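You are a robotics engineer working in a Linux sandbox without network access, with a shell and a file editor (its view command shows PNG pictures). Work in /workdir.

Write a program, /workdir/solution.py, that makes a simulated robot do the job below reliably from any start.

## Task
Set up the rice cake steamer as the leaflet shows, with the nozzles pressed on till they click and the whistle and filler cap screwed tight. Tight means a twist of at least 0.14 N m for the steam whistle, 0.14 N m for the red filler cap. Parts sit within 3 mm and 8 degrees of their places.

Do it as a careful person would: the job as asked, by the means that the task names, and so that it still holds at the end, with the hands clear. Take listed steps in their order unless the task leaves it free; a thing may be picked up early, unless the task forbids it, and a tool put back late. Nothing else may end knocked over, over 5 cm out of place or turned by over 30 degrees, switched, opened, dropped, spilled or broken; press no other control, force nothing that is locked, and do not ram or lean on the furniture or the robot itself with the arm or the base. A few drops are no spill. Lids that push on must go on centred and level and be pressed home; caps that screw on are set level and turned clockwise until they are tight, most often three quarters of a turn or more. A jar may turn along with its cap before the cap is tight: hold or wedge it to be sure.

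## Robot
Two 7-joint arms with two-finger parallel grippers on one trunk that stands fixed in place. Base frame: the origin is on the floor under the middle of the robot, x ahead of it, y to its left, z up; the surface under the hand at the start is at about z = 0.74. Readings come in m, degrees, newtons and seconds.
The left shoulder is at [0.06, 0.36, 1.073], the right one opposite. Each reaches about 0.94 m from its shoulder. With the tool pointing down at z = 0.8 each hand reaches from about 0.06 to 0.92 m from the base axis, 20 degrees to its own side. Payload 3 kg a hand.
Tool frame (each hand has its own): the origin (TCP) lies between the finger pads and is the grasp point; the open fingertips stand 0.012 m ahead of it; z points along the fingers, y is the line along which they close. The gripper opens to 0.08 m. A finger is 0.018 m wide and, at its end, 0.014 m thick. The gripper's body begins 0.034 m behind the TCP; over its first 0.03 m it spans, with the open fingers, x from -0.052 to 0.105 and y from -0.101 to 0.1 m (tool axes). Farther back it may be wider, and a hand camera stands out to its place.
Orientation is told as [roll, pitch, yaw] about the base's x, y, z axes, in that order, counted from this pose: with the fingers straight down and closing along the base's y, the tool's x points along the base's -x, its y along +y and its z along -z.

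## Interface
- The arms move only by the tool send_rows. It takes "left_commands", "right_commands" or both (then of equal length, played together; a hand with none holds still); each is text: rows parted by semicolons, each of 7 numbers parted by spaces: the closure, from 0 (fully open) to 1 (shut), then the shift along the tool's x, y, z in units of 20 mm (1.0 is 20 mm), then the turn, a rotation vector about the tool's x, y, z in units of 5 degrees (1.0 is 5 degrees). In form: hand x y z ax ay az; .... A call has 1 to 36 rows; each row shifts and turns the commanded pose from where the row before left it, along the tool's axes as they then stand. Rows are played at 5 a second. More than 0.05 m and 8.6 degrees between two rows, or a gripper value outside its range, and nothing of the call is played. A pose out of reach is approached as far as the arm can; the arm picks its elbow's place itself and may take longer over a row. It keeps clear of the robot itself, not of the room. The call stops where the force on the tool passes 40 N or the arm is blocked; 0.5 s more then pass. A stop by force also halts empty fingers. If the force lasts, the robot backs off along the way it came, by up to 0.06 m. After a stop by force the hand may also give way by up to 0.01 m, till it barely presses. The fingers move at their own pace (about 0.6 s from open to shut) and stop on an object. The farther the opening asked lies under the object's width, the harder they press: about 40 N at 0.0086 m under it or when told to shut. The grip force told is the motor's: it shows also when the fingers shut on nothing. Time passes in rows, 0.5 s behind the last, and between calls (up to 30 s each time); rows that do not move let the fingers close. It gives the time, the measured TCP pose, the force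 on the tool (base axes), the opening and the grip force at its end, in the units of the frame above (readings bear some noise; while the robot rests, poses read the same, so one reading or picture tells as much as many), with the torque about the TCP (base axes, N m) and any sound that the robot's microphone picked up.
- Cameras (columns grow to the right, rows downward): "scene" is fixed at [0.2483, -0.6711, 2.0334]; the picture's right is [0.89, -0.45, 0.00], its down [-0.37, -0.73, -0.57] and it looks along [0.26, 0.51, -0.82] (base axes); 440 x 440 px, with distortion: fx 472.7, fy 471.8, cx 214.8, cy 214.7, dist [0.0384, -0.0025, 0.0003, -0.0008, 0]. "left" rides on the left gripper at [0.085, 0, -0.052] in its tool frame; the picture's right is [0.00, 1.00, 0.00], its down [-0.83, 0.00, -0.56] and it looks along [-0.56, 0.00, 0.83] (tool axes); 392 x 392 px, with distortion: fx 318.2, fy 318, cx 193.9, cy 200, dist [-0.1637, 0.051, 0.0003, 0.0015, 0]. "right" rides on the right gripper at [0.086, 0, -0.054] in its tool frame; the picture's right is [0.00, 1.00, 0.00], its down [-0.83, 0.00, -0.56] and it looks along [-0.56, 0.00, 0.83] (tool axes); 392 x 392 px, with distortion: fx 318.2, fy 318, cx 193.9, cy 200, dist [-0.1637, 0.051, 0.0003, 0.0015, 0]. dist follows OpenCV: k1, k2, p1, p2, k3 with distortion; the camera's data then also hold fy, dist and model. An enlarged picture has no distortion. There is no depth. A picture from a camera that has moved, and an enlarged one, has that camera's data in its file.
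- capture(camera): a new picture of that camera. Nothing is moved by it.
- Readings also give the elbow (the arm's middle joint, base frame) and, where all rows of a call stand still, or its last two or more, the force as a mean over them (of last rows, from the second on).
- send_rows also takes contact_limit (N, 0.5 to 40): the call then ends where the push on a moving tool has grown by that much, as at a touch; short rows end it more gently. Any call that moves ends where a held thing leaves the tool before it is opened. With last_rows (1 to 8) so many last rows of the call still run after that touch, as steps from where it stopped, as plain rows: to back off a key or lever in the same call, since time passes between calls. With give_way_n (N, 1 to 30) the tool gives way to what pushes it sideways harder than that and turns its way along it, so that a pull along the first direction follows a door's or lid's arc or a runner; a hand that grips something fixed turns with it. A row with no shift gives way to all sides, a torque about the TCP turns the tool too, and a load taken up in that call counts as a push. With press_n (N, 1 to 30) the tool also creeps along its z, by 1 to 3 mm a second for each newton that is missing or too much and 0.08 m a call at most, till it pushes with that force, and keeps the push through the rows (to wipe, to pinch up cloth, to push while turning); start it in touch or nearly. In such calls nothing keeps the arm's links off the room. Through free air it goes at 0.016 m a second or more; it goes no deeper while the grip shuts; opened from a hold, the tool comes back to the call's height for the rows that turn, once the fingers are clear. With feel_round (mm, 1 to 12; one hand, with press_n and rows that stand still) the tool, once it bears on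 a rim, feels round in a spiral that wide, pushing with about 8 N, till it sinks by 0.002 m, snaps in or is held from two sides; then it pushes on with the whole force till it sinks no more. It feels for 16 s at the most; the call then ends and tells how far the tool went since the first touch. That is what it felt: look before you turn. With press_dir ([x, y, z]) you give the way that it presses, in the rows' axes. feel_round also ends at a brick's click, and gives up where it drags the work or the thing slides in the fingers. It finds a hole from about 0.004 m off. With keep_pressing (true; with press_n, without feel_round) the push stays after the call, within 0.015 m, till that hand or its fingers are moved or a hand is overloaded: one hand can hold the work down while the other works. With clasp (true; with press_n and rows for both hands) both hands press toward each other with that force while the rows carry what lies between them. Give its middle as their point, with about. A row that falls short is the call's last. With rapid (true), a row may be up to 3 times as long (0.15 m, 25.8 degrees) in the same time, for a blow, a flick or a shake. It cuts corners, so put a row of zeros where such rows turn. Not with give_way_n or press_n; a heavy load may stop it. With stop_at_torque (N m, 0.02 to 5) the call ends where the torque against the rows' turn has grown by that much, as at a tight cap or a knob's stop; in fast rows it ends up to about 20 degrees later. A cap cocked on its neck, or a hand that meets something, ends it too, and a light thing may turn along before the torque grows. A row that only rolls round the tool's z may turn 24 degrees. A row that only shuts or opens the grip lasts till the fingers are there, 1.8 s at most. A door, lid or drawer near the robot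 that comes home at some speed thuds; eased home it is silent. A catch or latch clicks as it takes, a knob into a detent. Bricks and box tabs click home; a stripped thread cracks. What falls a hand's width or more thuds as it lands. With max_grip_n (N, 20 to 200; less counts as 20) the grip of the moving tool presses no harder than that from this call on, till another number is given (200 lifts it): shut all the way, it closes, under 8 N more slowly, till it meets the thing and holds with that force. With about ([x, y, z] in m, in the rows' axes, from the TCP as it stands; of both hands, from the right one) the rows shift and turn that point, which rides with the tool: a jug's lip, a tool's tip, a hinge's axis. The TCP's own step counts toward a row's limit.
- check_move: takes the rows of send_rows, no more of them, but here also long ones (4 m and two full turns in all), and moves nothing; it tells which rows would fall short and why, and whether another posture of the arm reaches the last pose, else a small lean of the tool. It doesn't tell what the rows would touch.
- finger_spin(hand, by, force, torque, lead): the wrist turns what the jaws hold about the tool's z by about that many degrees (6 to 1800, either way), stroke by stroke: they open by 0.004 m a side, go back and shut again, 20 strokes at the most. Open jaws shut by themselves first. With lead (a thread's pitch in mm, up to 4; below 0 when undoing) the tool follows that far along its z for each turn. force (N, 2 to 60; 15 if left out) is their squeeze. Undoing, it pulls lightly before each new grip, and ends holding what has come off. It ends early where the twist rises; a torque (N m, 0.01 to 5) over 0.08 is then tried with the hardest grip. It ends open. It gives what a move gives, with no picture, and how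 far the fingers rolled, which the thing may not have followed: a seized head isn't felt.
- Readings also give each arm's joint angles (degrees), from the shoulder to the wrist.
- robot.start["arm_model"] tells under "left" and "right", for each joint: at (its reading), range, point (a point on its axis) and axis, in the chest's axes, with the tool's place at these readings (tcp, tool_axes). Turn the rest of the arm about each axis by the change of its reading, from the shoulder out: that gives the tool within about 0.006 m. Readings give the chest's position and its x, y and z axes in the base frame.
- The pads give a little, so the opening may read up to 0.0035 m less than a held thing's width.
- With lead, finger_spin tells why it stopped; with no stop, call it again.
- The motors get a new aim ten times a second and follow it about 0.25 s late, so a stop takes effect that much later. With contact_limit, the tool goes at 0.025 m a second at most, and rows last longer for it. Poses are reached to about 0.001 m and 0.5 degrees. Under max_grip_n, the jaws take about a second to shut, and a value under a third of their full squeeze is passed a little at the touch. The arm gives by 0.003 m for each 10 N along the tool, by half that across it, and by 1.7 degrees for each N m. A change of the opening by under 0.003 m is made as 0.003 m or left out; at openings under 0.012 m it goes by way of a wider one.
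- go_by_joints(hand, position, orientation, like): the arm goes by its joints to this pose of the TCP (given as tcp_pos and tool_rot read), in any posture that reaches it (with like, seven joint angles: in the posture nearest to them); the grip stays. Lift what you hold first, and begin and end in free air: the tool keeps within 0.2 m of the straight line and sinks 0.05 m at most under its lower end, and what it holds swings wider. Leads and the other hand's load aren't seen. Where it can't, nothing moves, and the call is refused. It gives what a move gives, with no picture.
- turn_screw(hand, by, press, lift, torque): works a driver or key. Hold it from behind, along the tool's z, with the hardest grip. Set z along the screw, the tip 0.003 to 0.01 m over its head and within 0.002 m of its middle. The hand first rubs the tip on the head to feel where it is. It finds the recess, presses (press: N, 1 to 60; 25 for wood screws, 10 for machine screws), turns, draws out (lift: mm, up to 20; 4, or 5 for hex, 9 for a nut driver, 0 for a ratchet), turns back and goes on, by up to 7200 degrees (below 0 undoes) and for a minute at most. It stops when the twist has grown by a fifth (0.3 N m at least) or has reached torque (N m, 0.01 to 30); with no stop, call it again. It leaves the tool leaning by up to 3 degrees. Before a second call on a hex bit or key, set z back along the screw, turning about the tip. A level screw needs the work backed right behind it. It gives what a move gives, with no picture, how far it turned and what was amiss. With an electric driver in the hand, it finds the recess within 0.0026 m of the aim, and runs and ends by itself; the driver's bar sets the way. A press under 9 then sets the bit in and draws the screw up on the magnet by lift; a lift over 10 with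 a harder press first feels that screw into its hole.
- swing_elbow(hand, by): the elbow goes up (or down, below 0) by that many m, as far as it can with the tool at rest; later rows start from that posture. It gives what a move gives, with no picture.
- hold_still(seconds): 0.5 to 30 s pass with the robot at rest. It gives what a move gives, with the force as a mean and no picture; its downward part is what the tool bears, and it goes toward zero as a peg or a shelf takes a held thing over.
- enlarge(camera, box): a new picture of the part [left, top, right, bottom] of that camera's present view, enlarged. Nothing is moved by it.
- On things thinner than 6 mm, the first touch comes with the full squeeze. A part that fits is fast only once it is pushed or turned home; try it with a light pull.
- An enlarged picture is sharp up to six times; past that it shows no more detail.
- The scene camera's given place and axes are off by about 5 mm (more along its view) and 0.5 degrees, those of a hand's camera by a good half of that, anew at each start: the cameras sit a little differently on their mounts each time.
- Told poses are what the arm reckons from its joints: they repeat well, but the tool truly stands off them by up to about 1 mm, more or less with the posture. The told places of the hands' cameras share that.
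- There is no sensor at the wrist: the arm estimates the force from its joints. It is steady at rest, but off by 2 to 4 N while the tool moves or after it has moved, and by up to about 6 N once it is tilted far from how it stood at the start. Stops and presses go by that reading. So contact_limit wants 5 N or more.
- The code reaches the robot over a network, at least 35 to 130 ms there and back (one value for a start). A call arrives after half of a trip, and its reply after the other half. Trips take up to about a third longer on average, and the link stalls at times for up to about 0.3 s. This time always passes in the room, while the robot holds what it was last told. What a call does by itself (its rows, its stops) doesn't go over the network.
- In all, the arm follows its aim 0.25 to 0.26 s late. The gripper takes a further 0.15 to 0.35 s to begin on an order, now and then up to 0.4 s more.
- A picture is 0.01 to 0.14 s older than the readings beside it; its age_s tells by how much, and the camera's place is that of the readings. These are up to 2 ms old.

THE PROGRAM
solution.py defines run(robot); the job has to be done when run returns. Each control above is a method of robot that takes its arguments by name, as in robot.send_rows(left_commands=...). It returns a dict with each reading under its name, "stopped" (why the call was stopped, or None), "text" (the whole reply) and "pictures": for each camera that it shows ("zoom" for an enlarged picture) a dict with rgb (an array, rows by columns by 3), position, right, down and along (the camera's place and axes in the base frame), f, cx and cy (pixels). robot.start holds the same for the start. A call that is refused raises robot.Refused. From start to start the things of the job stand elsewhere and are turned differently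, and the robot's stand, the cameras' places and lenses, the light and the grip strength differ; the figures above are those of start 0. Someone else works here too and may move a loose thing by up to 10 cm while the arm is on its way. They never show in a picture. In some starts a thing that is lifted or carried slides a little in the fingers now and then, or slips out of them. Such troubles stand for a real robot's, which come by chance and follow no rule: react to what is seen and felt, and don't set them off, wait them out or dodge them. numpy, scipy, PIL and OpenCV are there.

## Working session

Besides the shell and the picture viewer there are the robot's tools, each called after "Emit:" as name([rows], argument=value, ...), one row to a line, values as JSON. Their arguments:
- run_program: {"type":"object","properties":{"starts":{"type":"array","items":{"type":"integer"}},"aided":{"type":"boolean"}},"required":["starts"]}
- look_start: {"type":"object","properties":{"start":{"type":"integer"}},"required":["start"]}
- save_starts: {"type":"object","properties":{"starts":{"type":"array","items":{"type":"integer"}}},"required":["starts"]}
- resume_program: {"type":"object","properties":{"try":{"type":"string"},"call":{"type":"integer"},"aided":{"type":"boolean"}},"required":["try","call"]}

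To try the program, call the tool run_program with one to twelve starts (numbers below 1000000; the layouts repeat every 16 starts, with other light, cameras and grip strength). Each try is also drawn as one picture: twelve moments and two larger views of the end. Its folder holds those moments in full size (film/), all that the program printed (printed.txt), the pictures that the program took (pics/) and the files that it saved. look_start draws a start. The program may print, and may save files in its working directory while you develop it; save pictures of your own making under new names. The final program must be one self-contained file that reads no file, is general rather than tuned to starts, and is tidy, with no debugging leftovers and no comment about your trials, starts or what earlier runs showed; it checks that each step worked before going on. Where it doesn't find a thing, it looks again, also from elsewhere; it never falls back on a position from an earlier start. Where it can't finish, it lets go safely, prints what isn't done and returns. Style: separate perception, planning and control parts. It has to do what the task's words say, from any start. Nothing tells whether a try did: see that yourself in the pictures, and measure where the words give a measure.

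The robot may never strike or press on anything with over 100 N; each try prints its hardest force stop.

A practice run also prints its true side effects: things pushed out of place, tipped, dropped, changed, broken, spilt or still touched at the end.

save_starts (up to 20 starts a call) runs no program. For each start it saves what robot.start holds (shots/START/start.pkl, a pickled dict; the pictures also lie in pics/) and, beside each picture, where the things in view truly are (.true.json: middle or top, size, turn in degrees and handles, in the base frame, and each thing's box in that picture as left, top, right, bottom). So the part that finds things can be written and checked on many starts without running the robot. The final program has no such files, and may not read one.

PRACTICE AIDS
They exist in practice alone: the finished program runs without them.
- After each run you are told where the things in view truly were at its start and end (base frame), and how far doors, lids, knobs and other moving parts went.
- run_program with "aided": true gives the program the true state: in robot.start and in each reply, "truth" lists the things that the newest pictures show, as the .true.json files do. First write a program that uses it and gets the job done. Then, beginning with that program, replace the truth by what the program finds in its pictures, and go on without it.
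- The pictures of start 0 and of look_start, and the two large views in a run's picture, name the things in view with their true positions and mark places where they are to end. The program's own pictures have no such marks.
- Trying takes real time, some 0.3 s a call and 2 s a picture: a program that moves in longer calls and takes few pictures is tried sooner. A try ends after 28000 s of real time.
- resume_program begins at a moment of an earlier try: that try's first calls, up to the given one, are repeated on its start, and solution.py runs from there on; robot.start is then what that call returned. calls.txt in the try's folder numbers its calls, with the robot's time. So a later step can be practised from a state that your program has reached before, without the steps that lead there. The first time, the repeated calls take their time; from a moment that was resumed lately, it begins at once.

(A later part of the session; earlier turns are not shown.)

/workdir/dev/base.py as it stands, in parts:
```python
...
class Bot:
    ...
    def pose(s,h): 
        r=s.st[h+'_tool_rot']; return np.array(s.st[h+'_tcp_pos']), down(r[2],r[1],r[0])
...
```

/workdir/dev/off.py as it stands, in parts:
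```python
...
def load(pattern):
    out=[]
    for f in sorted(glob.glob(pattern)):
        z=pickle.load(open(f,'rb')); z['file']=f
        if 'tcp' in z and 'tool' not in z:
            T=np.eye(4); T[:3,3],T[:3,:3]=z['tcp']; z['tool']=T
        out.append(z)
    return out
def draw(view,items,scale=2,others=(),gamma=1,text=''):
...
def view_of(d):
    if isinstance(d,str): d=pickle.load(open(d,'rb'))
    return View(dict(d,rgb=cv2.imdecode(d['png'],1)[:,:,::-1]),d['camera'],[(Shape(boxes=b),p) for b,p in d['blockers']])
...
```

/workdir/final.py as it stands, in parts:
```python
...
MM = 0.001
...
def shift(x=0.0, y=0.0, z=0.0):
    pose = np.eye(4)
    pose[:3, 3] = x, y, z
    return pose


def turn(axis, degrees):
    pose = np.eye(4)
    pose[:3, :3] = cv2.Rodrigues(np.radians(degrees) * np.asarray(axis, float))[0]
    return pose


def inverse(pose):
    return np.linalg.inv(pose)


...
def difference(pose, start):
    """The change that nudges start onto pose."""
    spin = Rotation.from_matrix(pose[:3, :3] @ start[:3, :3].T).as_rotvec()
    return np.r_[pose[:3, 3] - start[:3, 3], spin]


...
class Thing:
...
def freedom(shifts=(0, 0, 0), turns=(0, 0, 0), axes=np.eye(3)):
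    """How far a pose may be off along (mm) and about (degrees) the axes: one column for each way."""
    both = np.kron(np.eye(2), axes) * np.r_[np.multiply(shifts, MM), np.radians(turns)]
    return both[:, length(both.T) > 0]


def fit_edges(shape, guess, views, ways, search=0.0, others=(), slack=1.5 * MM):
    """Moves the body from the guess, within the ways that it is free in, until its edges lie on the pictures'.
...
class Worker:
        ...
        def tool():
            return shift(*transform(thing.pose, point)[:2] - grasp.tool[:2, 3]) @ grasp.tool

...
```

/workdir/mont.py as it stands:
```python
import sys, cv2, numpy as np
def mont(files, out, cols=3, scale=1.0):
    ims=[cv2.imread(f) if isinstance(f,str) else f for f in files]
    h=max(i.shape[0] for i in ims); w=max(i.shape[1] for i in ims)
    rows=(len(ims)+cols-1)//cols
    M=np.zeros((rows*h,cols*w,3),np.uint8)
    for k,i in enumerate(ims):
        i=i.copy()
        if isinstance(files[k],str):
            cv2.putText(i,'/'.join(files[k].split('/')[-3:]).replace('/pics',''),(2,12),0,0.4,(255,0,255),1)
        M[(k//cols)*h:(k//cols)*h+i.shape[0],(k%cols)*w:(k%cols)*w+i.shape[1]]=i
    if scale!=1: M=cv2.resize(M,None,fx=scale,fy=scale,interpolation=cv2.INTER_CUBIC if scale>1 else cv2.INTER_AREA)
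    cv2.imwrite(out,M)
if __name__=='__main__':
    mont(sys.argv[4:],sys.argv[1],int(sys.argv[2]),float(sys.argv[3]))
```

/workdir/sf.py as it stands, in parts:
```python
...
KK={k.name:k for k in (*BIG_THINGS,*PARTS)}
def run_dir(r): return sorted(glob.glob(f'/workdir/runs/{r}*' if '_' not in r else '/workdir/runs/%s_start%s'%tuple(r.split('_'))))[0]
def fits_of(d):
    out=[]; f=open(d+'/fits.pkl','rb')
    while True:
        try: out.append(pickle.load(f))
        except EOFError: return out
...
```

```bash
cd /workdir && ls | head -80; ls runs 2>/dev/null | tail -5; cat sf.py; cat sm.py; cat dev/trace.py
```

```text
both.sh
build.py
data
dev
e1.py
e2.py
e3.py
ed.py
endv.py
final.py
fits.pkl
lg.sh
log.txt
mont.py
pics
quad.py
runs
seg.sh
sf.py
shots
sm.py
solution.py
src
st.py
start0
sv.py
t1.py
t10.py
t11.py
t12.py
t13.py
t14.py
t15.py
t16.py
t17.py
t18.py
t19.py
t2.py
t20.py
t21.py
t22.py
t23.py
t24.py
t25.py
t26.py
t27.py
t28.py
t29.py
t3.py
t30.py
t31.py
t32.py
t33.py
t34.py
t35.py
t36.py
t37.py
t38.py
t39.py
t4.py
t40.py
t41.py
t42.py
t43.py
t44.py
t45.py
t46.py
t47.py
t48.py
t5.py
t6.py
t7.py
t8.py
t9.py
tdrop.py
tdrop2.py
tfind.py
tleaf.py
tlid.py
047_start127
048_start105
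048_start111
048_start116
048_start99
"""sf.py RUN views... [raw] [s=scale] [c=cols]: draws the saved views with the fits made in them to tmp/a.png"""
import sys; sys.path.insert(0,'dev')
from off import *
KK={k.name:k for k in (*BIG_THINGS,*PARTS)}
def run_dir(r): return sorted(glob.glob(f'/workdir/runs/{r}*' if '_' not in r else '/workdir/runs/%s_start%s'%tuple(r.split('_'))))[0]
def fits_of(d):
    out=[]; f=open(d+'/fits.pkl','rb')
    while True:
        try: out.append(pickle.load(f))
        except EOFError: return out
if __name__=='__main__':
    d=run_dir(sys.argv[1]); F=fits_of(d); ims=[]; opt=dict(a.split('=') for a in sys.argv if '=' in a); S=int(opt.get('s',500))
    for n in [int(a) for a in sys.argv[2:] if a.isdigit()]:
        v=view_of(f'{d}/v/{n}.pkl'); mine={(f['kind'],tuple(np.round(f['pose'][:2,3]*50))):f for f in F if n in f['views']}.values()
        ims.append(draw(v,[] if 'raw' in sys.argv else [(KK[f['kind']].shape,f['pose']) for f in mine],S/v.size[0],gamma=.8,text=str(n)))
    mont(ims,'tmp/a.png',min(len(ims),int(opt.get('c',3))))
"""sm.py RUN_START:view,view ... [raw] [s=] [c=]: like sf.py, over several tries"""
from sf import *
opt=dict(a.split('=') for a in sys.argv if '=' in a); S=int(opt.get('s',400)); ims=[]
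for a in sys.argv[1:]:
    if ':' in a:
        r,vs=a.split(':'); d=run_dir(r); F=fits_of(d)
        for n in map(int,vs.split(',')):
            v=view_of(f'{d}/v/{n}.pkl'); mine={(f['kind'],tuple(np.round(f['pose'][:2,3]*50))):f for f in F if n in f['views']}.values()
            oth=[(KK[k].shape,p) for f in list(mine)[:1] for k,p in f['others']] if len(mine)==1 else ()
            ims.append(draw(v,[] if 'raw' in sys.argv else [(KK[f['kind']].shape,f['pose']) for f in mine],S/v.size[0],oth,gamma=.8,text=f'{r} {n}'))
mont(ims,'tmp/a.png',min(len(ims),int(opt.get('c',4))))
import pickle, time, os, sys
np.set_printoptions(precision=2,suppress=True,linewidth=200)
_LOG=open('log.txt','w'); CALLS=[0]; NV=[0]; TRUTH={}; NOW=[0]; J={}
def log(*a): print(*a,file=_LOG,flush=True)
def fmt(p): return '[%.1f %.1f %.1f]'%tuple(np.asarray(p)[:3]*1e3)
def dfmt(a,b):
    d=difference(a,b); return fmt(d)+'(%.1f %.1f %.1f)'%tuple(np.degrees(d[3:]))
def short(t): return t.replace('the force on the tool changed by as much as was asked','touch').replace("; the commanded pose now lies on the row's line, as far along as the tool got",'').replace('stopped in ','').replace(' (left hand)','').replace(' (right hand)','')
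class Spy:
    def __init__(s,r): s.r=r; s.start=r.start; s.Refused=r.Refused
    def __getattr__(s,n):
        f=getattr(s.r,n)
        def g(**k):
            try: r=f(**k)
            except s.Refused as e: log('  REFUSED',n,e); raise
            CALLS[0]+=1; NOW[0]=r.get('time',NOW[0])
            if n=='finger_spin' and 'fingers rolled' not in r:
                log('KEYS',list(r)); r['fingers rolled']=float(r['text'].split('fingers rolled:')[1].split()[0])
            if 'truth' in r: TRUTH['last']=r['truth']
            if n not in('enlarge','capture'):
                h=k.get('hand') or ('left' if 'left_commands' in k else 'right'); rows=k.get(h+'_commands','').count(';')+1
                extra=[l for l in r['text'].split('\n') if l.strip() and not l.startswith(('time','left_','right_','chest','left joints','right joints','stopped')) and 'stops so far' not in l]
                log('  #%d t%.0f %s %s n%d'%(CALLS[0],r['time'],n[:4],h[0],rows),*('%s=%s'%(a,b) for a,b in k.items() if 'commands' not in a and a not in('hand','press_dir','max_grip_n','position','orientation','like')),fmt(r[h+'_tcp_pos']),r[h+'_tool_rot'],'F',r[h+'_wrist_force'],'w%.1f/%.0f'%(r[h+'_gripper_width']*1e3,r[h+'_gripper_force']),'STOP:'+short(r['stopped']) if r['stopped'] else '',*extra,*(('from',J.get(h),'to',np.int32(r[h+'_joint angles']),fmt(k['position'])) if 'like' in k else ())); J[h]=np.int32(r[h+'_joint angles'])
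            return r
        return g
def keep(name,view,**extra):
    d=dict(png=cv2.imencode('.png',view.rgb[:,:,::-1])[1],f=view.focal,cx=view.centre[0]+.5,cy=view.centre[1]+.5,camera=view.camera,blockers=[(s.boxes/MM,p) for s,p in view.blockers[:1]],**extra)
    pickle.dump(d,open(name+'.pkl','wb'))
os.makedirs('v',exist_ok=True)
_view=Arm.view
def view(self,picture):
    v=_view(self,picture); NV[0]+=1; v.n=NV[0]; keep('v/%d'%v.n,v,tool=self.pose,truth=TRUTH.get('last')); return v
Arm.view=view
FITS=open('fits.pkl','wb'); KK={k.name:k for k in (*BIG_THINGS,*PARTS)}; SH={id(k.shape):k.name for k in KK.values()}
def _wrap(name):
    f=globals()[name]
    def g(thing,views,*a,**k):
        fit=f(thing,views,*a,**k); vs=[v.n for v in (views if isinstance(views,list) else [views])]
        others=a[1] if name=='locate_held' else a[0]
        pickle.dump(dict(fn=name,kind=thing.kind.name,guess=thing.pose,pose=fit.pose,views=vs,support=fit.support,caller=sys._getframe(1).f_code.co_name,others=[(SH[id(s)],p) for s,p in others if id(s) in SH]),FITS); FITS.flush()
        m=shift(*thing.kind.shape.middle); T=inverse(a[0]) if name=='locate_held' else np.eye(4)
        if sys._getframe(1).f_code.co_name!='refresh' or fit.support<.65: log('   ',name,thing.kind.name,vs,'s%.2f n%d'%(fit.support,fit.count),dfmt(T@fit.pose@m,T@thing.pose@m))
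        return fit
    globals()[name]=g
_wrap('locate'); _wrap('locate_held')
def save_state(job,tag=''):
    s=job.scene; w=job.worker; st=dict(table=s.table,things=[(t.kind.name,t.pose) for t in s.things],mounted=[(k.name,k.seats.index(seat),s.things.index(t),t in s.fast) for (k,seat),t in s.mounted.items()],slid=s.slid,side=w.arm.side,
        arms={h:{k:v for k,v in a.__dict__.items() if k not in('robot','chain')} for h,a in w.arms.items()})
    pickle.dump(st,open('v/state_%d.pkl'%CALLS[0],'wb')); log('STATE',CALLS[0],tag,'cpu %.0f'%time.process_time(),'real %.0f'%(time.time()-T0))
T0=time.time()
def _hook(cls,name,before=None,after=None):
    f=getattr(cls,name)
    def g(self,*a,**k):
        if before: before(self,*a,**k)
        try: r=f(self,*a,**k)
        except Trouble as e:
            if name in('do','review','set_down'): log('TROUBLE',name,e)
            raise
        if after: after(self,r,*a,**k)
        return r
    setattr(cls,name,g)
def tdesc(t): return '%s %s t%.0f'%(t.kind.name,fmt(t.middle),tilt_of(t.pose))
_hook(Job,'do',lambda j,k,s:save_state(j,'%s %d'%(k.name,k.seats.index(s))))
_hook(Job,'take_stock',lambda j,**k:save_state(j,'stock'))
_hook(Job,'choose',None,lambda j,t,*a:log('PLAN',tdesc(t.thing),t.ending,t.grasp.side,'lean%.0f op%.0f c%.1f/%.1f'%(180-tilt_of(t.grasp.tool),t.grasp.opening*1e3,t.grasp.cost,t.cost)))
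_hook(Scene,'refresh',None,lambda s,r,v:r and log('GONE',v.n,[tdesc(t) for t in r]))
_ls=is_seated
def is_seated(thing,view,others):
    fits=[]; fe=fit_edges
    globals()['fit_edges']=lambda *a,**k:fits.append(fe(*a,**k)) or fits[-1]
    try: r=_ls(thing,view,others)
    finally: globals()['fit_edges']=fe
    fit=max(fits,key=lambda f:f.support); m=shift(*thing.kind.shape.middle); who=sys._getframe(1).f_code.co_name; ok=bool(r)
    pickle.dump(dict(fn='seated',kind=thing.kind.name,guess=thing.pose,pose=fit.pose,views=[view.n],support=fit.support,caller=who+'-+'[ok],others=[(SH[id(s)],p) for s,p in others if id(s) in SH]),FITS); FITS.flush()
    log('    seated',who,ok,thing.kind.name,[view.n],'s%.2f n%d'%(fit.support,fit.count),dfmt(fit.pose@m,thing.pose@m)); return r
_ir=is_reversed
def is_reversed(t,v):
    r=_ir(t,v)
    if r: log('REVERSED',tdesc(t),v.n)
    return r
_hook(Worker,'review',None,lambda w,r:r or log('REVIEW changed',[(k.name,k.seats.index(s)) for k,s in w.scene.mounted]))
OLD=[]
def _surveyed(s,r,views):
    log('SURVEY',views[0].n,views[-1].n,'missing',[k.name for k in s.missing()],'changed',[tdesc(t) for t in s.things if OLD and not any(k is t.kind and length(m-t.middle)<.006 for k,m in OLD)])
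    pickle.dump([(t.kind.name,t.pose) for t in s.things],open('v/survey_%d.pkl'%views[0].n,'wb'))
_hook(Scene,'survey',lambda s,v:OLD.__setitem__(slice(None),[(t.kind,t.middle) for t in s.things]),_surveyed)
_hook(Worker,'insert',None,lambda w,r,g:log('INSERT',w.held.kind.name,r,dfmt(w.arm.pose@w.grasp.hold,g),'lean%.0f'%(180-tilt_of(w.arm.pose))))
_hook(Arm,'twist',None,lambda a,r,*x,**k:log('TWIST',np.array(r),'mean %.2f'%np.mean(r[-5:])))
_st=stitched
def stitched(tiles):
    d=max(angle_between(np.array(t[k]),np.array(tiles[-1][k])) for t in tiles for k in('along','right')); p=max(length(np.subtract(t['position'],tiles[-1]['position'])) for t in tiles)
    if d>.12 or p>.001: log('DRIFT',NV[0]+1,'%.2f deg %.2f mm'%(d,p*1e3))
    return _st(tiles)
def open_job(robot):
    spy=Spy(robot); st=None
    if robot.start.get('time',1)>0:
        folder,call,*more=open('/workdir/tmp/resume.txt').read().split(); spy.start=pickle.load(open(f'/workdir/runs/{folder}/v/start.pkl','rb')); st=pickle.load(open(f'/workdir/runs/{folder}/v/state_{call}.pkl','rb')); CALLS[0]=int(call)
    pickle.dump(spy.start,open('v/start.pkl','wb')); job=Job(spy)
    if st:
        s=job.scene; s.table=st['table']; s.things=[Thing(KK[n],p) for n,p in st['things']]; s.mounted={(KK[n],KK[n].seats[j]):s.things[i] for n,j,i,f in st['mounted']}; s.fast={s.things[i] for n,j,i,f in st['mounted'] if f}; s.slid=st.get('slid',s.slid)
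        for h,a in job.worker.arms.items():
            if 'arms' in st: a.__dict__.update(st['arms'][h])
            else: a.read(robot.start); a.aim=a.pose; a.opening=a.width
        job.worker.arm=job.worker.arms[st['side']]
        if not more: job.take_stock=lambda **k:job.__dict__.pop('take_stock')
    return job
def run(robot):
    cv2.setNumThreads(1); job=open_job(robot); job.run(); job.report(); save_state(job,'end')
    import resource; log('RSS',resource.getrusage(resource.RUSAGE_SELF).ru_maxrss//1024)
```

```bash
cd /workdir && cat src/20_view.py | sed -n 1,202p
```

```text
# ======================================================================================================
# Perception
# ======================================================================================================

class View:
    """An undistorted picture, the pose of its camera, and the bodies that ride in front of that camera."""

    def __init__(self, picture, camera, blockers=()):
        self.rgb = np.ascontiguousarray(picture['rgb'], np.uint8)
        self.focal = picture['f']
        self.centre = np.array([picture['cx'], picture['cy']]) - 0.5
        self.size = np.array(self.rgb.shape[1::-1])
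        self.camera = camera
        self.eye = camera[:3, 3]
        self.blockers = list(blockers)
        smooth = cv2.GaussianBlur(self.rgb.astype(np.float32) / 255, (0, 0), 0.8)
        self.lab = cv2.cvtColor(smooth, cv2.COLOR_RGB2Lab)
        self.masks = {}

    def has(self, tint):
        """Which pixels are of the tint, once the colour cast that the table shows is taken out."""
        def masks(tints):
            return {each: cv2.inRange(tints, *np.array(each, float)) > 0 for each in TINTS}

        if not self.masks:
            red, green, blue = cv2.split(cv2.GaussianBlur(self.rgb.astype(np.float32) / 255, (0, 0), 1.2) + 0.03)
            brightness = np.minimum(np.maximum(red, green) - 0.03, 1)
            tints = cv2.merge([np.log(green / red), np.log(green / blue), brightness])
            table = tints[masks(tints)[GREEN]][::25, :2]
            tints[..., :2] -= np.clip(np.median(table, 0) - TABLE_HUE, -0.2, 0.2) if len(table) > 1000 else 0
            self.masks = masks(tints)
        return self.masks[tint]

    def project(self, points):
        local = (points - self.eye) @ self.camera[:3, :3]
        return self.centre + self.focal * local[..., :2] / np.maximum(local[..., 2:], 0.005)

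    def ray(self, pixels):
        pixels = np.asarray(pixels, float)
        local = np.concatenate([(pixels - self.centre) / self.focal, np.ones_like(pixels[..., :1])], -1)
        return unit(local @ self.camera[:3, :3].T)

    def at_height(self, pixels, z):
        rays = self.ray(pixels)
        return self.eye + rays * (z - self.eye[2]) / np.minimum(rays[..., 2:], -1e-3)

    def inside(self, pixels, border=0):
        return np.all((pixels >= border) & (pixels <= self.size - 1 - border), -1)

    def pixel_size(self, points):
        return np.maximum((points - self.eye) @ self.camera[:3, 2], 0.02) / self.focal

    def shows(self, points, others=(), border=4):
        """Which of the points lie in the picture with none of the (shape, pose) bodies before them."""
        shown = self.inside(self.project(points), border)
        for shape, pose in [*self.blockers, *others]:
            back = inverse(pose)
            shown[shown] = ~shape.hides(transform(back, points[shown]), transform(back, self.eye), 0.8 * MM)
        return shown

    def outline(self, shape, pose, corner=0, size=None):
        """The pixels that the body covers, in the whole picture or in a square window of it."""
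        mask = np.zeros((size, size) if size else self.rgb.shape[:2], np.uint8)
        for hull in shape.hulls:
            pixels = np.clip(self.project(transform(pose, hull)) - corner, -3000, 3000)
            cv2.fillConvexPoly(mask, cv2.convexHull(np.int32(pixels * 8)), 1, shift=3)
        return mask


def sample(image, pixels):
    """The image's values at an array (rows, columns, 2) of pixel places."""
    return cv2.remap(image, pixels.astype(np.float32), None, cv2.INTER_LINEAR, borderMode=cv2.BORDER_REPLICATE)


def dottedness(shape, pose, view, shifts=np.zeros((1, 3))):
    """How clearly the body's ring of holes shows after each of the shifts, from 0 to 1; a half if it faces away."""
    if unit(view.eye - pose[:3, 3]) @ pose[:3, 2] < 0.35:
        return np.full(len(shifts), 0.5)
    z, radius, count = shape.dots
    rings = transform(pose, circle(0, 0, z * MM, radius * MM, 4 * count)) + shifts[:, None]
    power = np.abs(np.fft.rfft(sample(view.lab, view.project(rings))[..., 0])) ** 2
    return np.minimum(1.2 * power[:, count - 1:count + 2].sum(1) / (power[:, 2:].sum(1) + 1000), 1)


class Trace:
    """The edges of a body that one view should show, and the search for them in that view."""
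    LEAST_CONTRAST = 1.2

    def __init__(self, shape, pose, view, others):
        self.shape, self.view = shape, view
        self.pixel = float(view.pixel_size(transform(pose, shape.middle)))
        spacing = max(3 * self.pixel, MM, shape.radius / 70)
        points, directions = shape.edges(transform(inverse(pose), view.eye), spacing)
        shown = view.shows(transform(pose, points), others)
        self.points, self.directions = points[shown], directions[shown]
        self.share = shown.sum() / (len(shown) + 1)     # of the edges that nothing hides or cuts off

    def pixels(self, pose):
        return self.view.project(transform(pose, self.points))

    def normals(self, pose):
        ahead = self.view.project(transform(pose, self.points + 0.1 * MM * self.directions))
        return unit(ahead - self.pixels(pose))[:, ::-1] * (-1, 1)

    def contrast(self, pose, width):
        """The colour's rate of change across each edge point, at offsets of up to width pixels."""
        normals = self.normals(pose)
        offsets = np.arange(-np.ceil(width) - 1, np.ceil(width) + 1.1, 0.5)
        places = self.pixels(pose)[:, None] + offsets[:, None] * normals[:, None]
        along = (normals[:, ::-1] * (-1, 1))[:, None]
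        colours = sum(sample(self.view.lab, places + k * along) for k in (-1.2, 0, 1.2)) / 3
        return offsets[1:-1], length(colours[:, 2:] - colours[:, :-2])

    def shift_scores(self, pose, shifts, blur):
        """How well the edges match the picture after each of the shifts."""
        normals, pixels = self.normals(pose), self.pixels(pose)
        moved = self.view.project(transform(pose, self.points) + shifts[:, None])
        across = np.einsum('sij,ij->si', moved - pixels, normals)
        offsets, contrast = self.contrast(pose, np.abs(across).max() + 1)
        spread = max(2 * blur / self.pixel, 1.0)
        peaks = np.where(local_peaks(contrast), np.tanh((contrast / 4) ** 2) + contrast / 20, 0).astype(np.float32)
        score = cv2.dilate(peaks, np.ones((1, 2 * int(spread / 2) + 1), np.uint8))
        score = cv2.GaussianBlur(score, (2 * int(2 * spread) + 1, 1), spread / 2)
        index = np.clip(np.rint((across - offsets[0]) * 2).astype(int), 0, len(offsets) - 1)
        scores = score[np.arange(len(pixels)), index].sum(1)
        return scores * (1 + dottedness(self.shape, pose, self.view, shifts)) if self.shape.dots else scores

    def matches(self, pose, slack):
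        """For each edge point the offset (pixels) of the likeliest edge near it, and that edge's contrast."""
        width = max(slack / self.pixel, 1.5)
        offsets, contrast = self.contrast(pose, width + 0.5)
        liking = np.where(local_peaks(contrast) & (contrast > self.LEAST_CONTRAST), contrast, 0)
        best = (liking * np.exp(-(offsets / width) ** 2)).argmax(1).clip(1, len(offsets) - 2)
        rows = np.arange(len(best))
        before, peak, after = (contrast[rows, best + k] for k in (-1, 0, 1))
        fine = np.clip(0.25 * (after - before) / np.maximum(2 * peak - before - after, 1e-6), -0.25, 0.25)
        return offsets[best] + fine, liking[rows, best]


def local_peaks(values):
    peaks = np.zeros(values.shape, bool)
    peaks[:, 1:-1] = (values[:, 1:-1] >= values[:, :-2]) & (values[:, 1:-1] > values[:, 2:])
    return peaks


@dataclass
class Fit:
    pose: np.ndarray
    support: float = 0.0    # the share of the expected edge points that the pictures show
    count: int = 0          # the number of expected edge points


def likeliest(fits):
    return max(fits, key=lambda fit: fit.support)


def freedom(shifts=(0, 0, 0), turns=(0, 0, 0), axes=np.eye(3)):
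    """How far a pose may be off along (mm) and about (degrees) the axes: one column for each way."""
    both = np.kron(np.eye(2), axes) * np.r_[np.multiply(shifts, MM), np.radians(turns)]
    return both[:, length(both.T) > 0]


def fit_edges(shape, guess, views, ways, search=0.0, others=(), slack=1.5 * MM):
    """Moves the body from the guess, within the ways that it is free in, until its edges lie on the pictures'.

    With search, it first tries all shifts up to that size along the first two ways.
    """
    def traced(pose):
        return [t for t in (Trace(shape, pose, view, others) for view in views) if len(t.points) > 3]

    def posed(amounts):
        return nudged(guess @ shift(*shape.middle), ways @ amounts) @ shift(*-shape.middle)

    amounts = np.zeros(ways.shape[1])
    traces = traced(guess)
    if search and traces:
        steps = np.linspace(-search, search, 2 * int(np.clip(search / (0.5 * MM), 3, 15)) + 1)
        grid = np.array(list(itertools.product(steps, steps))) / length(ways.T[:2])
        scores = sum(t.shift_scores(guess, grid @ ways[:3, :2].T, steps[1] - steps[0]) for t in traces)
        amounts[:2] = grid[scores.argmax()]
        traces = traced(posed(amounts))
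    if not traces:
        return Fit(guess)
    for width in slack * np.array([1, 1, 0.7, 0.5, 0.35, 0.3]):
        pose = posed(amounts)
        tried = [posed(amounts + 1e-3 * step) for step in np.eye(len(amounts))]
        normal, pull = np.eye(len(amounts)), -amounts
        for trace in traces:
            offsets, contrast = trace.matches(pose, width)
            pixels, normals = trace.pixels(pose), trace.normals(pose)
            slopes = np.array([np.einsum('ij,ij->i', trace.pixels(p) - pixels, normals) for p in tried]).T * 1e3
            tolerance = max(0.5 * width / trace.pixel, 0.7)
            noise = max(0.3 * MM / trace.pixel, 1.0)
            weights = np.tanh((contrast / 4) ** 2) / (1 + (offsets / tolerance) ** 2) / noise ** 2
            normal = normal + slopes.T @ (weights[:, None] * slopes)
            pull = pull + slopes.T @ (weights * offsets)
        amounts = amounts + np.linalg.solve(normal, pull)
    pose, hits = posed(amounts), []
    for trace in traces:
        offsets, contrast = trace.matches(pose, 0.5 * MM)
        hits.extend((contrast > 0) & (np.abs(offsets) < max(0.45 * MM / trace.pixel, 1.0)))
    return Fit(pose, float(np.mean(hits)), len(hits))
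```

```bash
cd /workdir && export OMP_NUM_THREADS=1 OPENBLAS_NUM_THREADS=1; d=runs/048_start111; n=$(grep -n "STATE 1113" $d/log.txt | cut -d: -f1); sed -n "$n,+52p" $d/log.txt | cut -c1-200; python3 sm.py 048_111:199,200,201 s=600 c=3
```

```text
STATE 1113 pusher 0 cpu 185 real 2215
  #1114 t1717 send r n14 [665.5 -328.7 1013.5] [-0.2, 0.0, 61.9] F [-1.7, 1.7, -0.3] w47.1/0 
  #1115 t1718 go_b r n1 [665.3 -329.1 1012.7] [0.0, 0.0, 61.9] F [-0.2, 0.0, -1.1] w47.1/0  from [ 29  14 -28 110   8  56 -64] to [  2  13   0 110   0  56 -58] [665.5 -328.9 1013.0]
  #1116 t1719 send r n1 [665.2 -329.0 1012.9] [0.0, -0.1, 61.9] F [-0.1, 0.9, 0.3] w47.1/0 
PLAN pusher [666.6 -329.8 803.6] t0 mount right lean0 op27 c1.4/2.9
  #1121 t1723 send r n11 [666.7 -329.9 912.2] [0.2, 0.1, 137.7] F [0.1, 0.7, -1.1] w47.1/0 
  #1122 t1724 send r n2 [666.6 -329.8 912.2] [0.1, 0.1, 137.6] F [0.1, 0.8, -1.1] w27.3/0 
    locate pusher [198] s0.92 n142 [0.1 -0.3 -1.1](0.0 0.1 0.0)
  #1124 t1726 send r n6 contact_limit=8 [666.4 -330.0 892.0] [0.2, 0.1, 137.7] F [-1.5, 1.0, -0.4] w27.3/0 
  #1125 t1729 send r n9 contact_limit=8 [667.2 -329.9 852.0] [0.2, 0.1, 137.7] F [0.0, 1.4, 0.4] w27.3/0 
    locate pusher [199] s0.77 n156 [-0.3 0.3 -0.2](0.0 0.2 2.7)
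    locate pusher [198, 199] s0.85 n296 [-0.2 0.2 -0.2](0.1 0.2 0.9)
  #1127 t1730 send r n2 contact_limit=8 [667.2 -329.9 852.1] [0.2, 0.1, 137.7] F [0.0, 1.4, 0.4] w27.3/0 
  #1128 t1731 send r n2 [667.1 -330.0 852.2] [-0.3, 0.2, 137.7] F [-1.1, 0.3, -0.1] w17.4/42 
  #1129 t1733 send r n5 [666.7 -330.2 881.7] [-0.3, 0.2, 137.6] F [0.4, 0.1, -0.9] w17.4/42 
    locate_held pusher [200] s0.72 n157 [0.1 0.2 0.1](-0.3 -0.5 -0.0)
  #1131 t1738 send r n20 [468.3 70.1 1001.3] [-0.1, 0.7, 26.0] F [0.2, 1.1, -0.4] w17.4/42 
    locate_held pusher [201] s0.73 n143 [-3.2 -0.3 -2.5](0.3 -9.6 0.4)
  #1133 t1741 send r n7 [478.8 79.7 998.6] [0.0, 10.2, 41.1] F [-0.6, 1.8, -1.7] w17.4/42 
    locate_held pusher [202] s0.77 n151 [0.4 0.0 0.0](-0.1 0.4 -0.0)
    locate lid [202] s0.85 n218 [-2.5 0.1 0.7](-0.0 -0.0 0.8)
  #1135 t1743 send r n3 [470.1 72.4 988.7] [0.0, 9.8, 41.9] F [-1.3, 0.8, 0.2] w17.4/42 
  #1136 t1744 send r n4 contact_limit=8 [470.2 72.5 974.9] [0.0, 9.8, 41.9] F [-1.1, 1.7, -0.3] w17.4/42 
  #1137 t1745 send r n3 contact_limit=8 [470.5 72.6 967.6] [0.0, 9.7, 41.9] F [-0.7, 0.9, -1.7] w17.4/42 
  #1138 t1746 send r n15 contact_limit=6 [470.5 72.8 965.4] [0.0, 9.8, 41.9] F [-0.5, 0.8, -0.5] w17.4/42 STOP:row 3: touch
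  #1139 t1750 send r n15 press_n=9 [470.9 73.3 965.2] [-0.1, 9.7, 41.9] F [-0.4, 0.7, 8.6] w17.4/42 
  #1140 t1751 send r n2 [470.5 73.0 965.2] [-0.1, 9.6, 41.9] F [0.2, 2.3, 3.6] w17.4/42 
  #1141 t1757 send r n5 press_n=9 feel_round=4 [470.1 69.2 934.3] [0.4, 11.7, 42.4] F [0.0, 1.2, -0.6] w17.4/42 STOP:row 5: it sank and bears again, or is held from two sides; the commanded pose is no
  #1142 t1758 send r n2 [470.0 69.0 934.3] [0.4, 11.7, 42.4] F [-0.2, 1.0, -0.8] w17.4/42 
INSERT pusher True [-3.2 -5.5 0.2](-1.0 1.6 0.3) lean12
  #1143 t1760 send r n2 [470.0 69.0 934.3] [0.4, 11.7, 42.4] F [-0.2, 0.9, -0.9] w27.6/0  heard: thud
  #1144 t1761 send r n4 [469.3 68.7 994.8] [0.5, 11.6, 42.4] F [-0.8, 1.4, -1.2] w27.6/0 
    seated check_seat False pusher [203] s0.25 n122 [-1.3 0.1 0.8](-0.6 1.1 0.0)
TROUBLE do the pusher does not sit where it should
  #1146 t1763 send r n5 [469.7 68.7 1054.8] [0.4, 11.7, 42.4] F [-0.6, 0.5, -1.2] w27.6/0 
STATE 1146 stock cpu 188 real 2322
  #1147 t1766 send r n13 [360.1 -400.1 1169.2] [0.2, 10.0, 0.2] F [-0.8, 1.7, -1.5] w27.6/0 
  #1148 t1768 go_b r n1 [359.9 -399.0 1169.4] [0.2, 10.0, 0.3] F [-0.4, 0.6, 0.0] w27.6/0  from [  4 -40  -8 139  -5  91  -1] to [ -6 -40   0 139  -1  90  -7] [360.0 -400.0 1169.7]
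  #1149 t1768 send r n1 [359.8 -399.9 1169.7] [0.1, 10.0, 0.3] F [0.4, 0.6, -0.1] w27.6/0 
  #1150 t1769 send l n2 [359.9 500.0 1170.0] [0.0, 9.9, 0.1] F [-0.6, -1.6, -1.8] w47.1/0 
  #1151 t1770 go_b l n1 [359.9 500.0 1170.0] [0.0, 9.9, 0.1] F [-0.5, -1.6, -1.8] w47.1/0  from [-22 -35   0 136  -3  88 -22] to [-22 -35   0 136  -3  88 -22] [360.0 500.0 1170.0]
  #1152 t1771 send l n1 [359.9 500.0 1170.0] [0.0, 9.9, 0.1] F [-0.5, -1.5, -1.9] w47.1/0 
  #1153 t1773 send l n8 [479.8 239.6 1170.2] [0.2, 30.0, 0.0] F [0.0, -1.9, 0.8] w80.1/0 
  #1158 t1776 send l n6 [670.4 220.0 1170.1] [-0.1, 15.1, 0.1] F [1.0, -1.3, 0.1] w80.1/0 
  #1163 t1779 send l n9 [680.3 540.1 1169.5] [-0.1, 15.1, 0.1] F [0.0, -1.8, -0.6] w80.1/0 
  #1168 t1781 send l n6 [479.3 549.6 1169.8] [0.1, 29.8, 0.0] F [0.9, -2.8, -1.7] w80.1/0 
  #1173 t1783 send l n4 [359.7 500.1 1169.1] [-0.3, 10.2, -0.1] F [-2.2, -1.7, 0.4] w80.1/0 
  #1174 t1784 go_b l n1 [359.3 500.0 1169.5] [-0.3, 10.3, -0.2] F [-1.4, -1.8, -0.6] w80.1/0  from [-31 -35   6 136   0  88 -26] to [-23 -35   0 136  -3  88 -22] [359.9 500.0 1169.6]
  #1175 t1785 send l n1 [359.3 499.9 1169.6] [-0.3, 10.3, -0.2] F [-1.5, -1.8, -0.7] w80.1/0 
  #1176 t1788 send r n9 [480.3 -79.3 1169.7] [-0.2, 29.9, 0.0] F [-1.1, -0.2, 1.3] w80.1/0 
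  #1181 t1790 send r n5 [650.6 -100.1 1169.8] [0.1, 15.3, 0.1] F [-0.7, -0.3, -0.6] w80.1/0 
  #1186 t1793 send r n8 [679.3 -400.7 1169.5] [-0.1, 15.1, -0.1] F [-2.0, 0.9, -1.0] w80.1/0 
  #1191 t1795 send r n6 [479.6 -400.6 1169.5] [-0.1, 29.9, 0.1] F [-0.9, 1.4, -0.9] w80.1/0 
```

View /workdir/tmp/a.png

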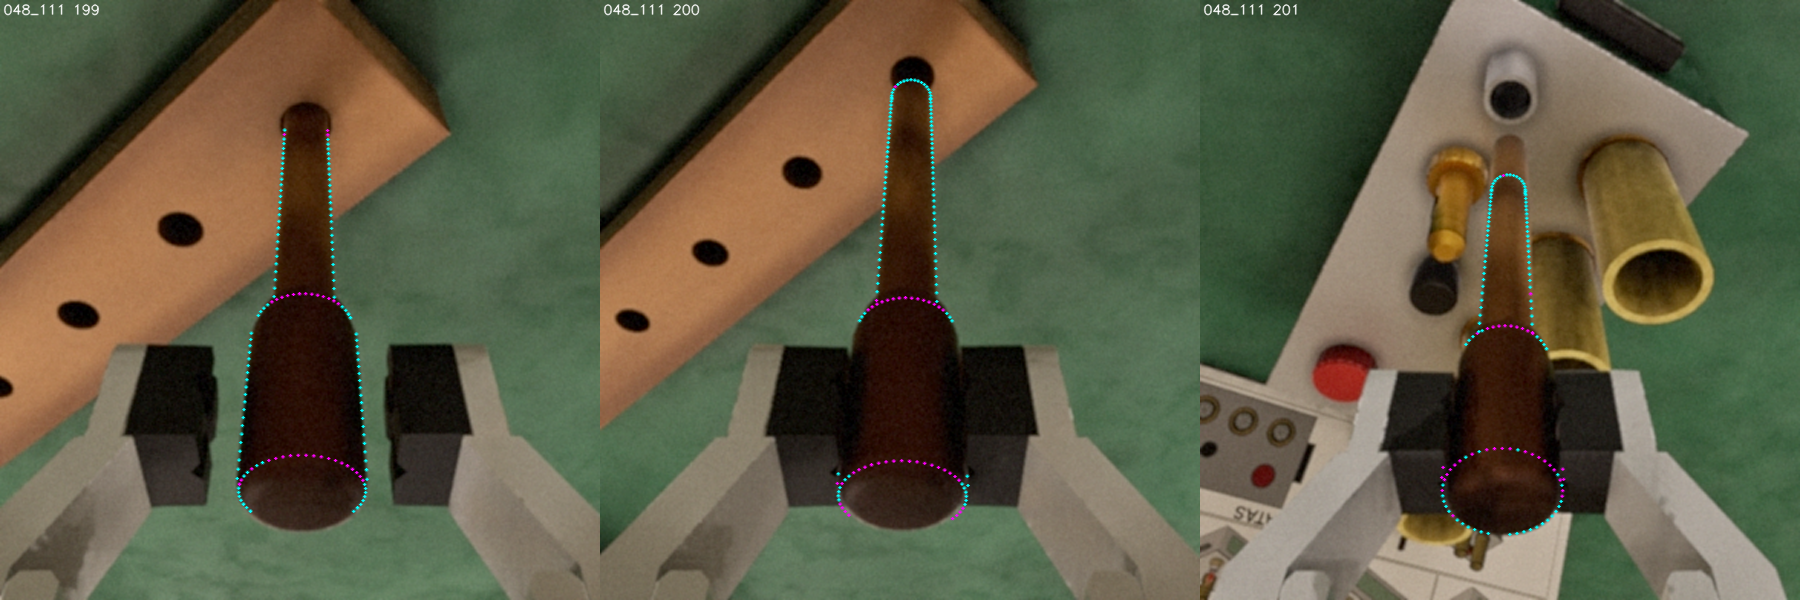

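```bash
cd /workdir && export OMP_NUM_THREADS=1 OPENBLAS_NUM_THREADS=1; cat dev/off.py | head -60; cat > th.py <<'E'
from sf import *
d=run_dir('048_111'); F=fits_of(d)
def parts(thing, view, tool, others):
    def fitted(guess, shifts=(3, 3, 1), turns=(0.5, 0.5, 0.5), search=8 * MM, slack=1.5 * MM):
        ways = freedom(shifts, turns, tool[:3, [0, 2, 1]])
        return fit_edges(thing.kind.shape, guess, [view], ways, search, others, slack)
    out=[('steady',fitted(thing.pose, (0.5, 0.2, 0.5), search=0, slack=MM))]
    out+=[('slid%d'%s,fitted(shift(z=-s * MM) @ thing.pose)) for s in (0,7,14)]
    out+=[('sw%d'%a,fitted(tool @ turn(Y,a) @ inverse(tool) @ thing.pose, turns=(1, 3, 5))) for a in (0,-4,4,-10,10,-18,18)]
    return out
for f in F:
    if f['fn']=='locate_held' and f['views'][0] in(200,201,202):
        n=f['views'][0]; v=view_of(f'{d}/v/{n}.pkl'); tool=pickle.load(open(f'{d}/v/{n}.pkl','rb'))['tool']
        th=Thing(KK[f['kind']],f['guess']); oth=[(KK[k].shape,p) for k,p in f['others']]
        print(n); ims=[]
        for name,fit in parts(th,v,tool,oth):
            m=shift(*th.kind.shape.middle); T=inverse(tool); dd=difference(T@fit.pose@m,T@th.pose@m)
            print('  ',name,'%.2f'%fit.support,fit.count,np.round(dd[:3]*1e3,1),np.round(np.degrees(dd[3:]),1))
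            if name in('steady','slid0','sw0'): ims.append(draw(v,[(th.kind.shape,fit.pose)],600/v.size[0],oth,gamma=.8,text=name))
        if n==201: mont(ims,'tmp/a.png',3)
E
python3 th.py
```

```text
"""Offline helpers: load the sources into one namespace, load recorded pictures, draw fits."""
import glob, pickle, sys, time, json
sys.path.insert(0,'/workdir')
from mont import mont
import types
_m=types.ModuleType('sol'); sys.modules['sol']=_m
for _f in sorted(glob.glob('/workdir/src/*.py')): exec(compile(open(_f).read(),_f,'exec'),_m.__dict__)
globals().update({k:v for k,v in _m.__dict__.items() if not k.startswith('__')}); sol=_m
np.set_printoptions(precision=3,suppress=True,linewidth=170)
NOM=np.eye(4); NOM[:3,3]=[.0862,0,-.0543]; _a=np.radians(34.23); NOM[:3,:3]=np.array([[0,1,0],[-np.cos(_a),0,-np.sin(_a)],[-np.sin(_a),0,np.cos(_a)]]).T
def load(pattern):
    out=[]
    for f in sorted(glob.glob(pattern)):
        z=pickle.load(open(f,'rb')); z['file']=f
        if 'tcp' in z and 'tool' not in z:
            T=np.eye(4); T[:3,3],T[:3,:3]=z['tcp']; z['tool']=T
        out.append(z)
    return out
def draw(view,items,scale=2,others=(),gamma=1,text=''):
    im=cv2.resize(np.uint8(255*(view.rgb[:,:,::-1]/255.)**gamma),None,fx=scale,fy=scale,interpolation=cv2.INTER_CUBIC)
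    for shape,pose in items:
        t=Trace(shape,pose,view,others)
        if len(t.points)<4: continue
        o,c=t.matches(pose,.0005)
        for p,ok in zip(t.pixels(pose),(c>0)&(abs(o)<max(.00045/t.pixel,1))):
            cv2.circle(im,tuple(int(v) for v in np.rint(((p+.5)*scale-.5)*8)),8,(255,255,0) if ok else (255,0,255),-1,cv2.LINE_AA,3)
    if text: cv2.putText(im,text,(3,14),0,.45,(255,255,255),1,cv2.LINE_AA)
    return im
def view_of(d):
    if isinstance(d,str): d=pickle.load(open(d,'rb'))
    return View(dict(d,rgb=cv2.imdecode(d['png'],1)[:,:,::-1]),d['camera'],[(Shape(boxes=b),p) for b,p in d['blockers']])
def survey_views(s): return [view_of(f) for f in sorted(glob.glob(f'/workdir/data/{s}/v_*.pkl'))]
def load_state(run,call):
    d='/workdir/runs/%s_start%s/v/'%tuple(run.split('_')); st=pickle.load(open(d+f'state_{call}.pkl','rb')); start=pickle.load(open(d+'start.pkl','rb'))
    KK={k.name:k for k in (*BIG_THINGS,*PARTS)}; s=Scene(); s.table=st['table']; s.things=[Thing(KK[n],p) for n,p in st['things']]
    s.mounted={(KK[n],KK[n].seats[j]):s.things[i] for n,j,i,f in st['mounted']}; s.fast={s.things[i] for n,j,i,f in st['mounted'] if f}; s.slid=st.get('slid',s.slid)
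    return Planner({h:Chain(start,h) for h in PARKED},s),s
200
   steady 0.72 157 [0.1 0.2 0.1] [-0.3 -0.5 -0. ]
   slid0 0.78 153 [-1.   0.2  1.8] [-0.3 -0.2 -0. ]
   slid7 0.78 157 [-1.2  0.2  1.9] [-0.3 -0.  -0. ]
   slid14 0.57 128 [-1.7  0.3 12.7] [-0.3  0.1 -0. ]
   sw0 0.80 153 [-0.8  0.2  1.7] [-0.3 -0.3 -0.2]
   sw-4 0.77 149 [-0.4  0.2  1.2] [-0.2 -0.9 -0.2]
   sw4 0.78 160 [0.9 0.3 2.7] [-0.5  4.9 -0.1]
   sw-10 0.70 151 [-0.8  0.2 -1.2] [-0.2 -5.7 -0.2]
   sw10 0.77 158 [0.3 0.3 3.5] [-0.5  5.2  0.7]
   sw-18 0.58 141 [-2.   0.2 -2.8] [-0.2 -9.9 -0.4]
   sw18 0.76 159 [-0.8  0.2  3. ] [-0.4  1.9  0.5]
201
   steady 0.62 142 [ 0.1 -0.   0.1] [ 0.1 -0.3  0. ]
   slid0 0.70 142 [-0.8 -0.1  1.5] [ 0.3 -0.   0. ]
   slid7 0.71 140 [-1.2 -0.1  1.9] [0.1 0.1 0. ]
   slid14 0.44 129 [-1.2 -0.1 14.2] [0.6 0.1 0. ]
   sw0 0.70 142 [-0.7 -0.1  1.5] [ 0.3 -0.1  0.1]
   sw-4 0.69 140 [-1.7 -0.2  0.7] [ 0.4 -2.4  0.4]
   sw4 0.57 148 [0.7 0.1 2.3] [-0.1  4.3  0.1]
   sw-10 0.73 143 [-3.2 -0.3 -2.5] [ 0.3 -9.6  0.4]
   sw10 0.53 160 [6.7 0.1 1.9] [-0.1 11.4  0.2]
   sw-18 0.52 131 [-3.6 -0.4 -5. ] [  0.6 -14.2   1. ]
   sw18 0.52 178 [ 5.2  0.2 -2.9] [ 0.2 15.4 -0.3]
202
   steady 0.77 151 [0.4 0.  0. ] [-0.1  0.4 -0. ]
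   slid0 0.76 152 [ 1.7  0.  -0.6] [-0.1  0.5 -0. ]
   slid7 0.75 150 [ 1.6  0.  -0.5] [-0.1  0.5 -0. ]
   slid14 0.56 128 [-0.2 -0.1 16. ] [-0.4 -0.2 -0.1]
   sw0 0.78 152 [ 1.7  0.  -0.4] [-0.1  0.8 -0.1]
   sw-4 0.73 156 [ 1.5 -0.  -1.1] [-0.  -0.7 -0.1]
   sw4 0.62 147 [2.2 0.  1.2] [-0.1  4.1 -0.2]
   sw-10 0.59 151 [ 0.7 -0.2 -3.6] [ 0.3 -5.4  0.5]
   sw10 0.73 135 [2.7 0.1 3.8] [ 0.   9.2 -0.1]
   sw-18 0.45 100 [-5.4  0.6  8. ] [ -0.2 -15.5  -0.6]
   sw18 0.59 158 [5.3 0.2 5.4] [-0.5 16.9  0.4]
```

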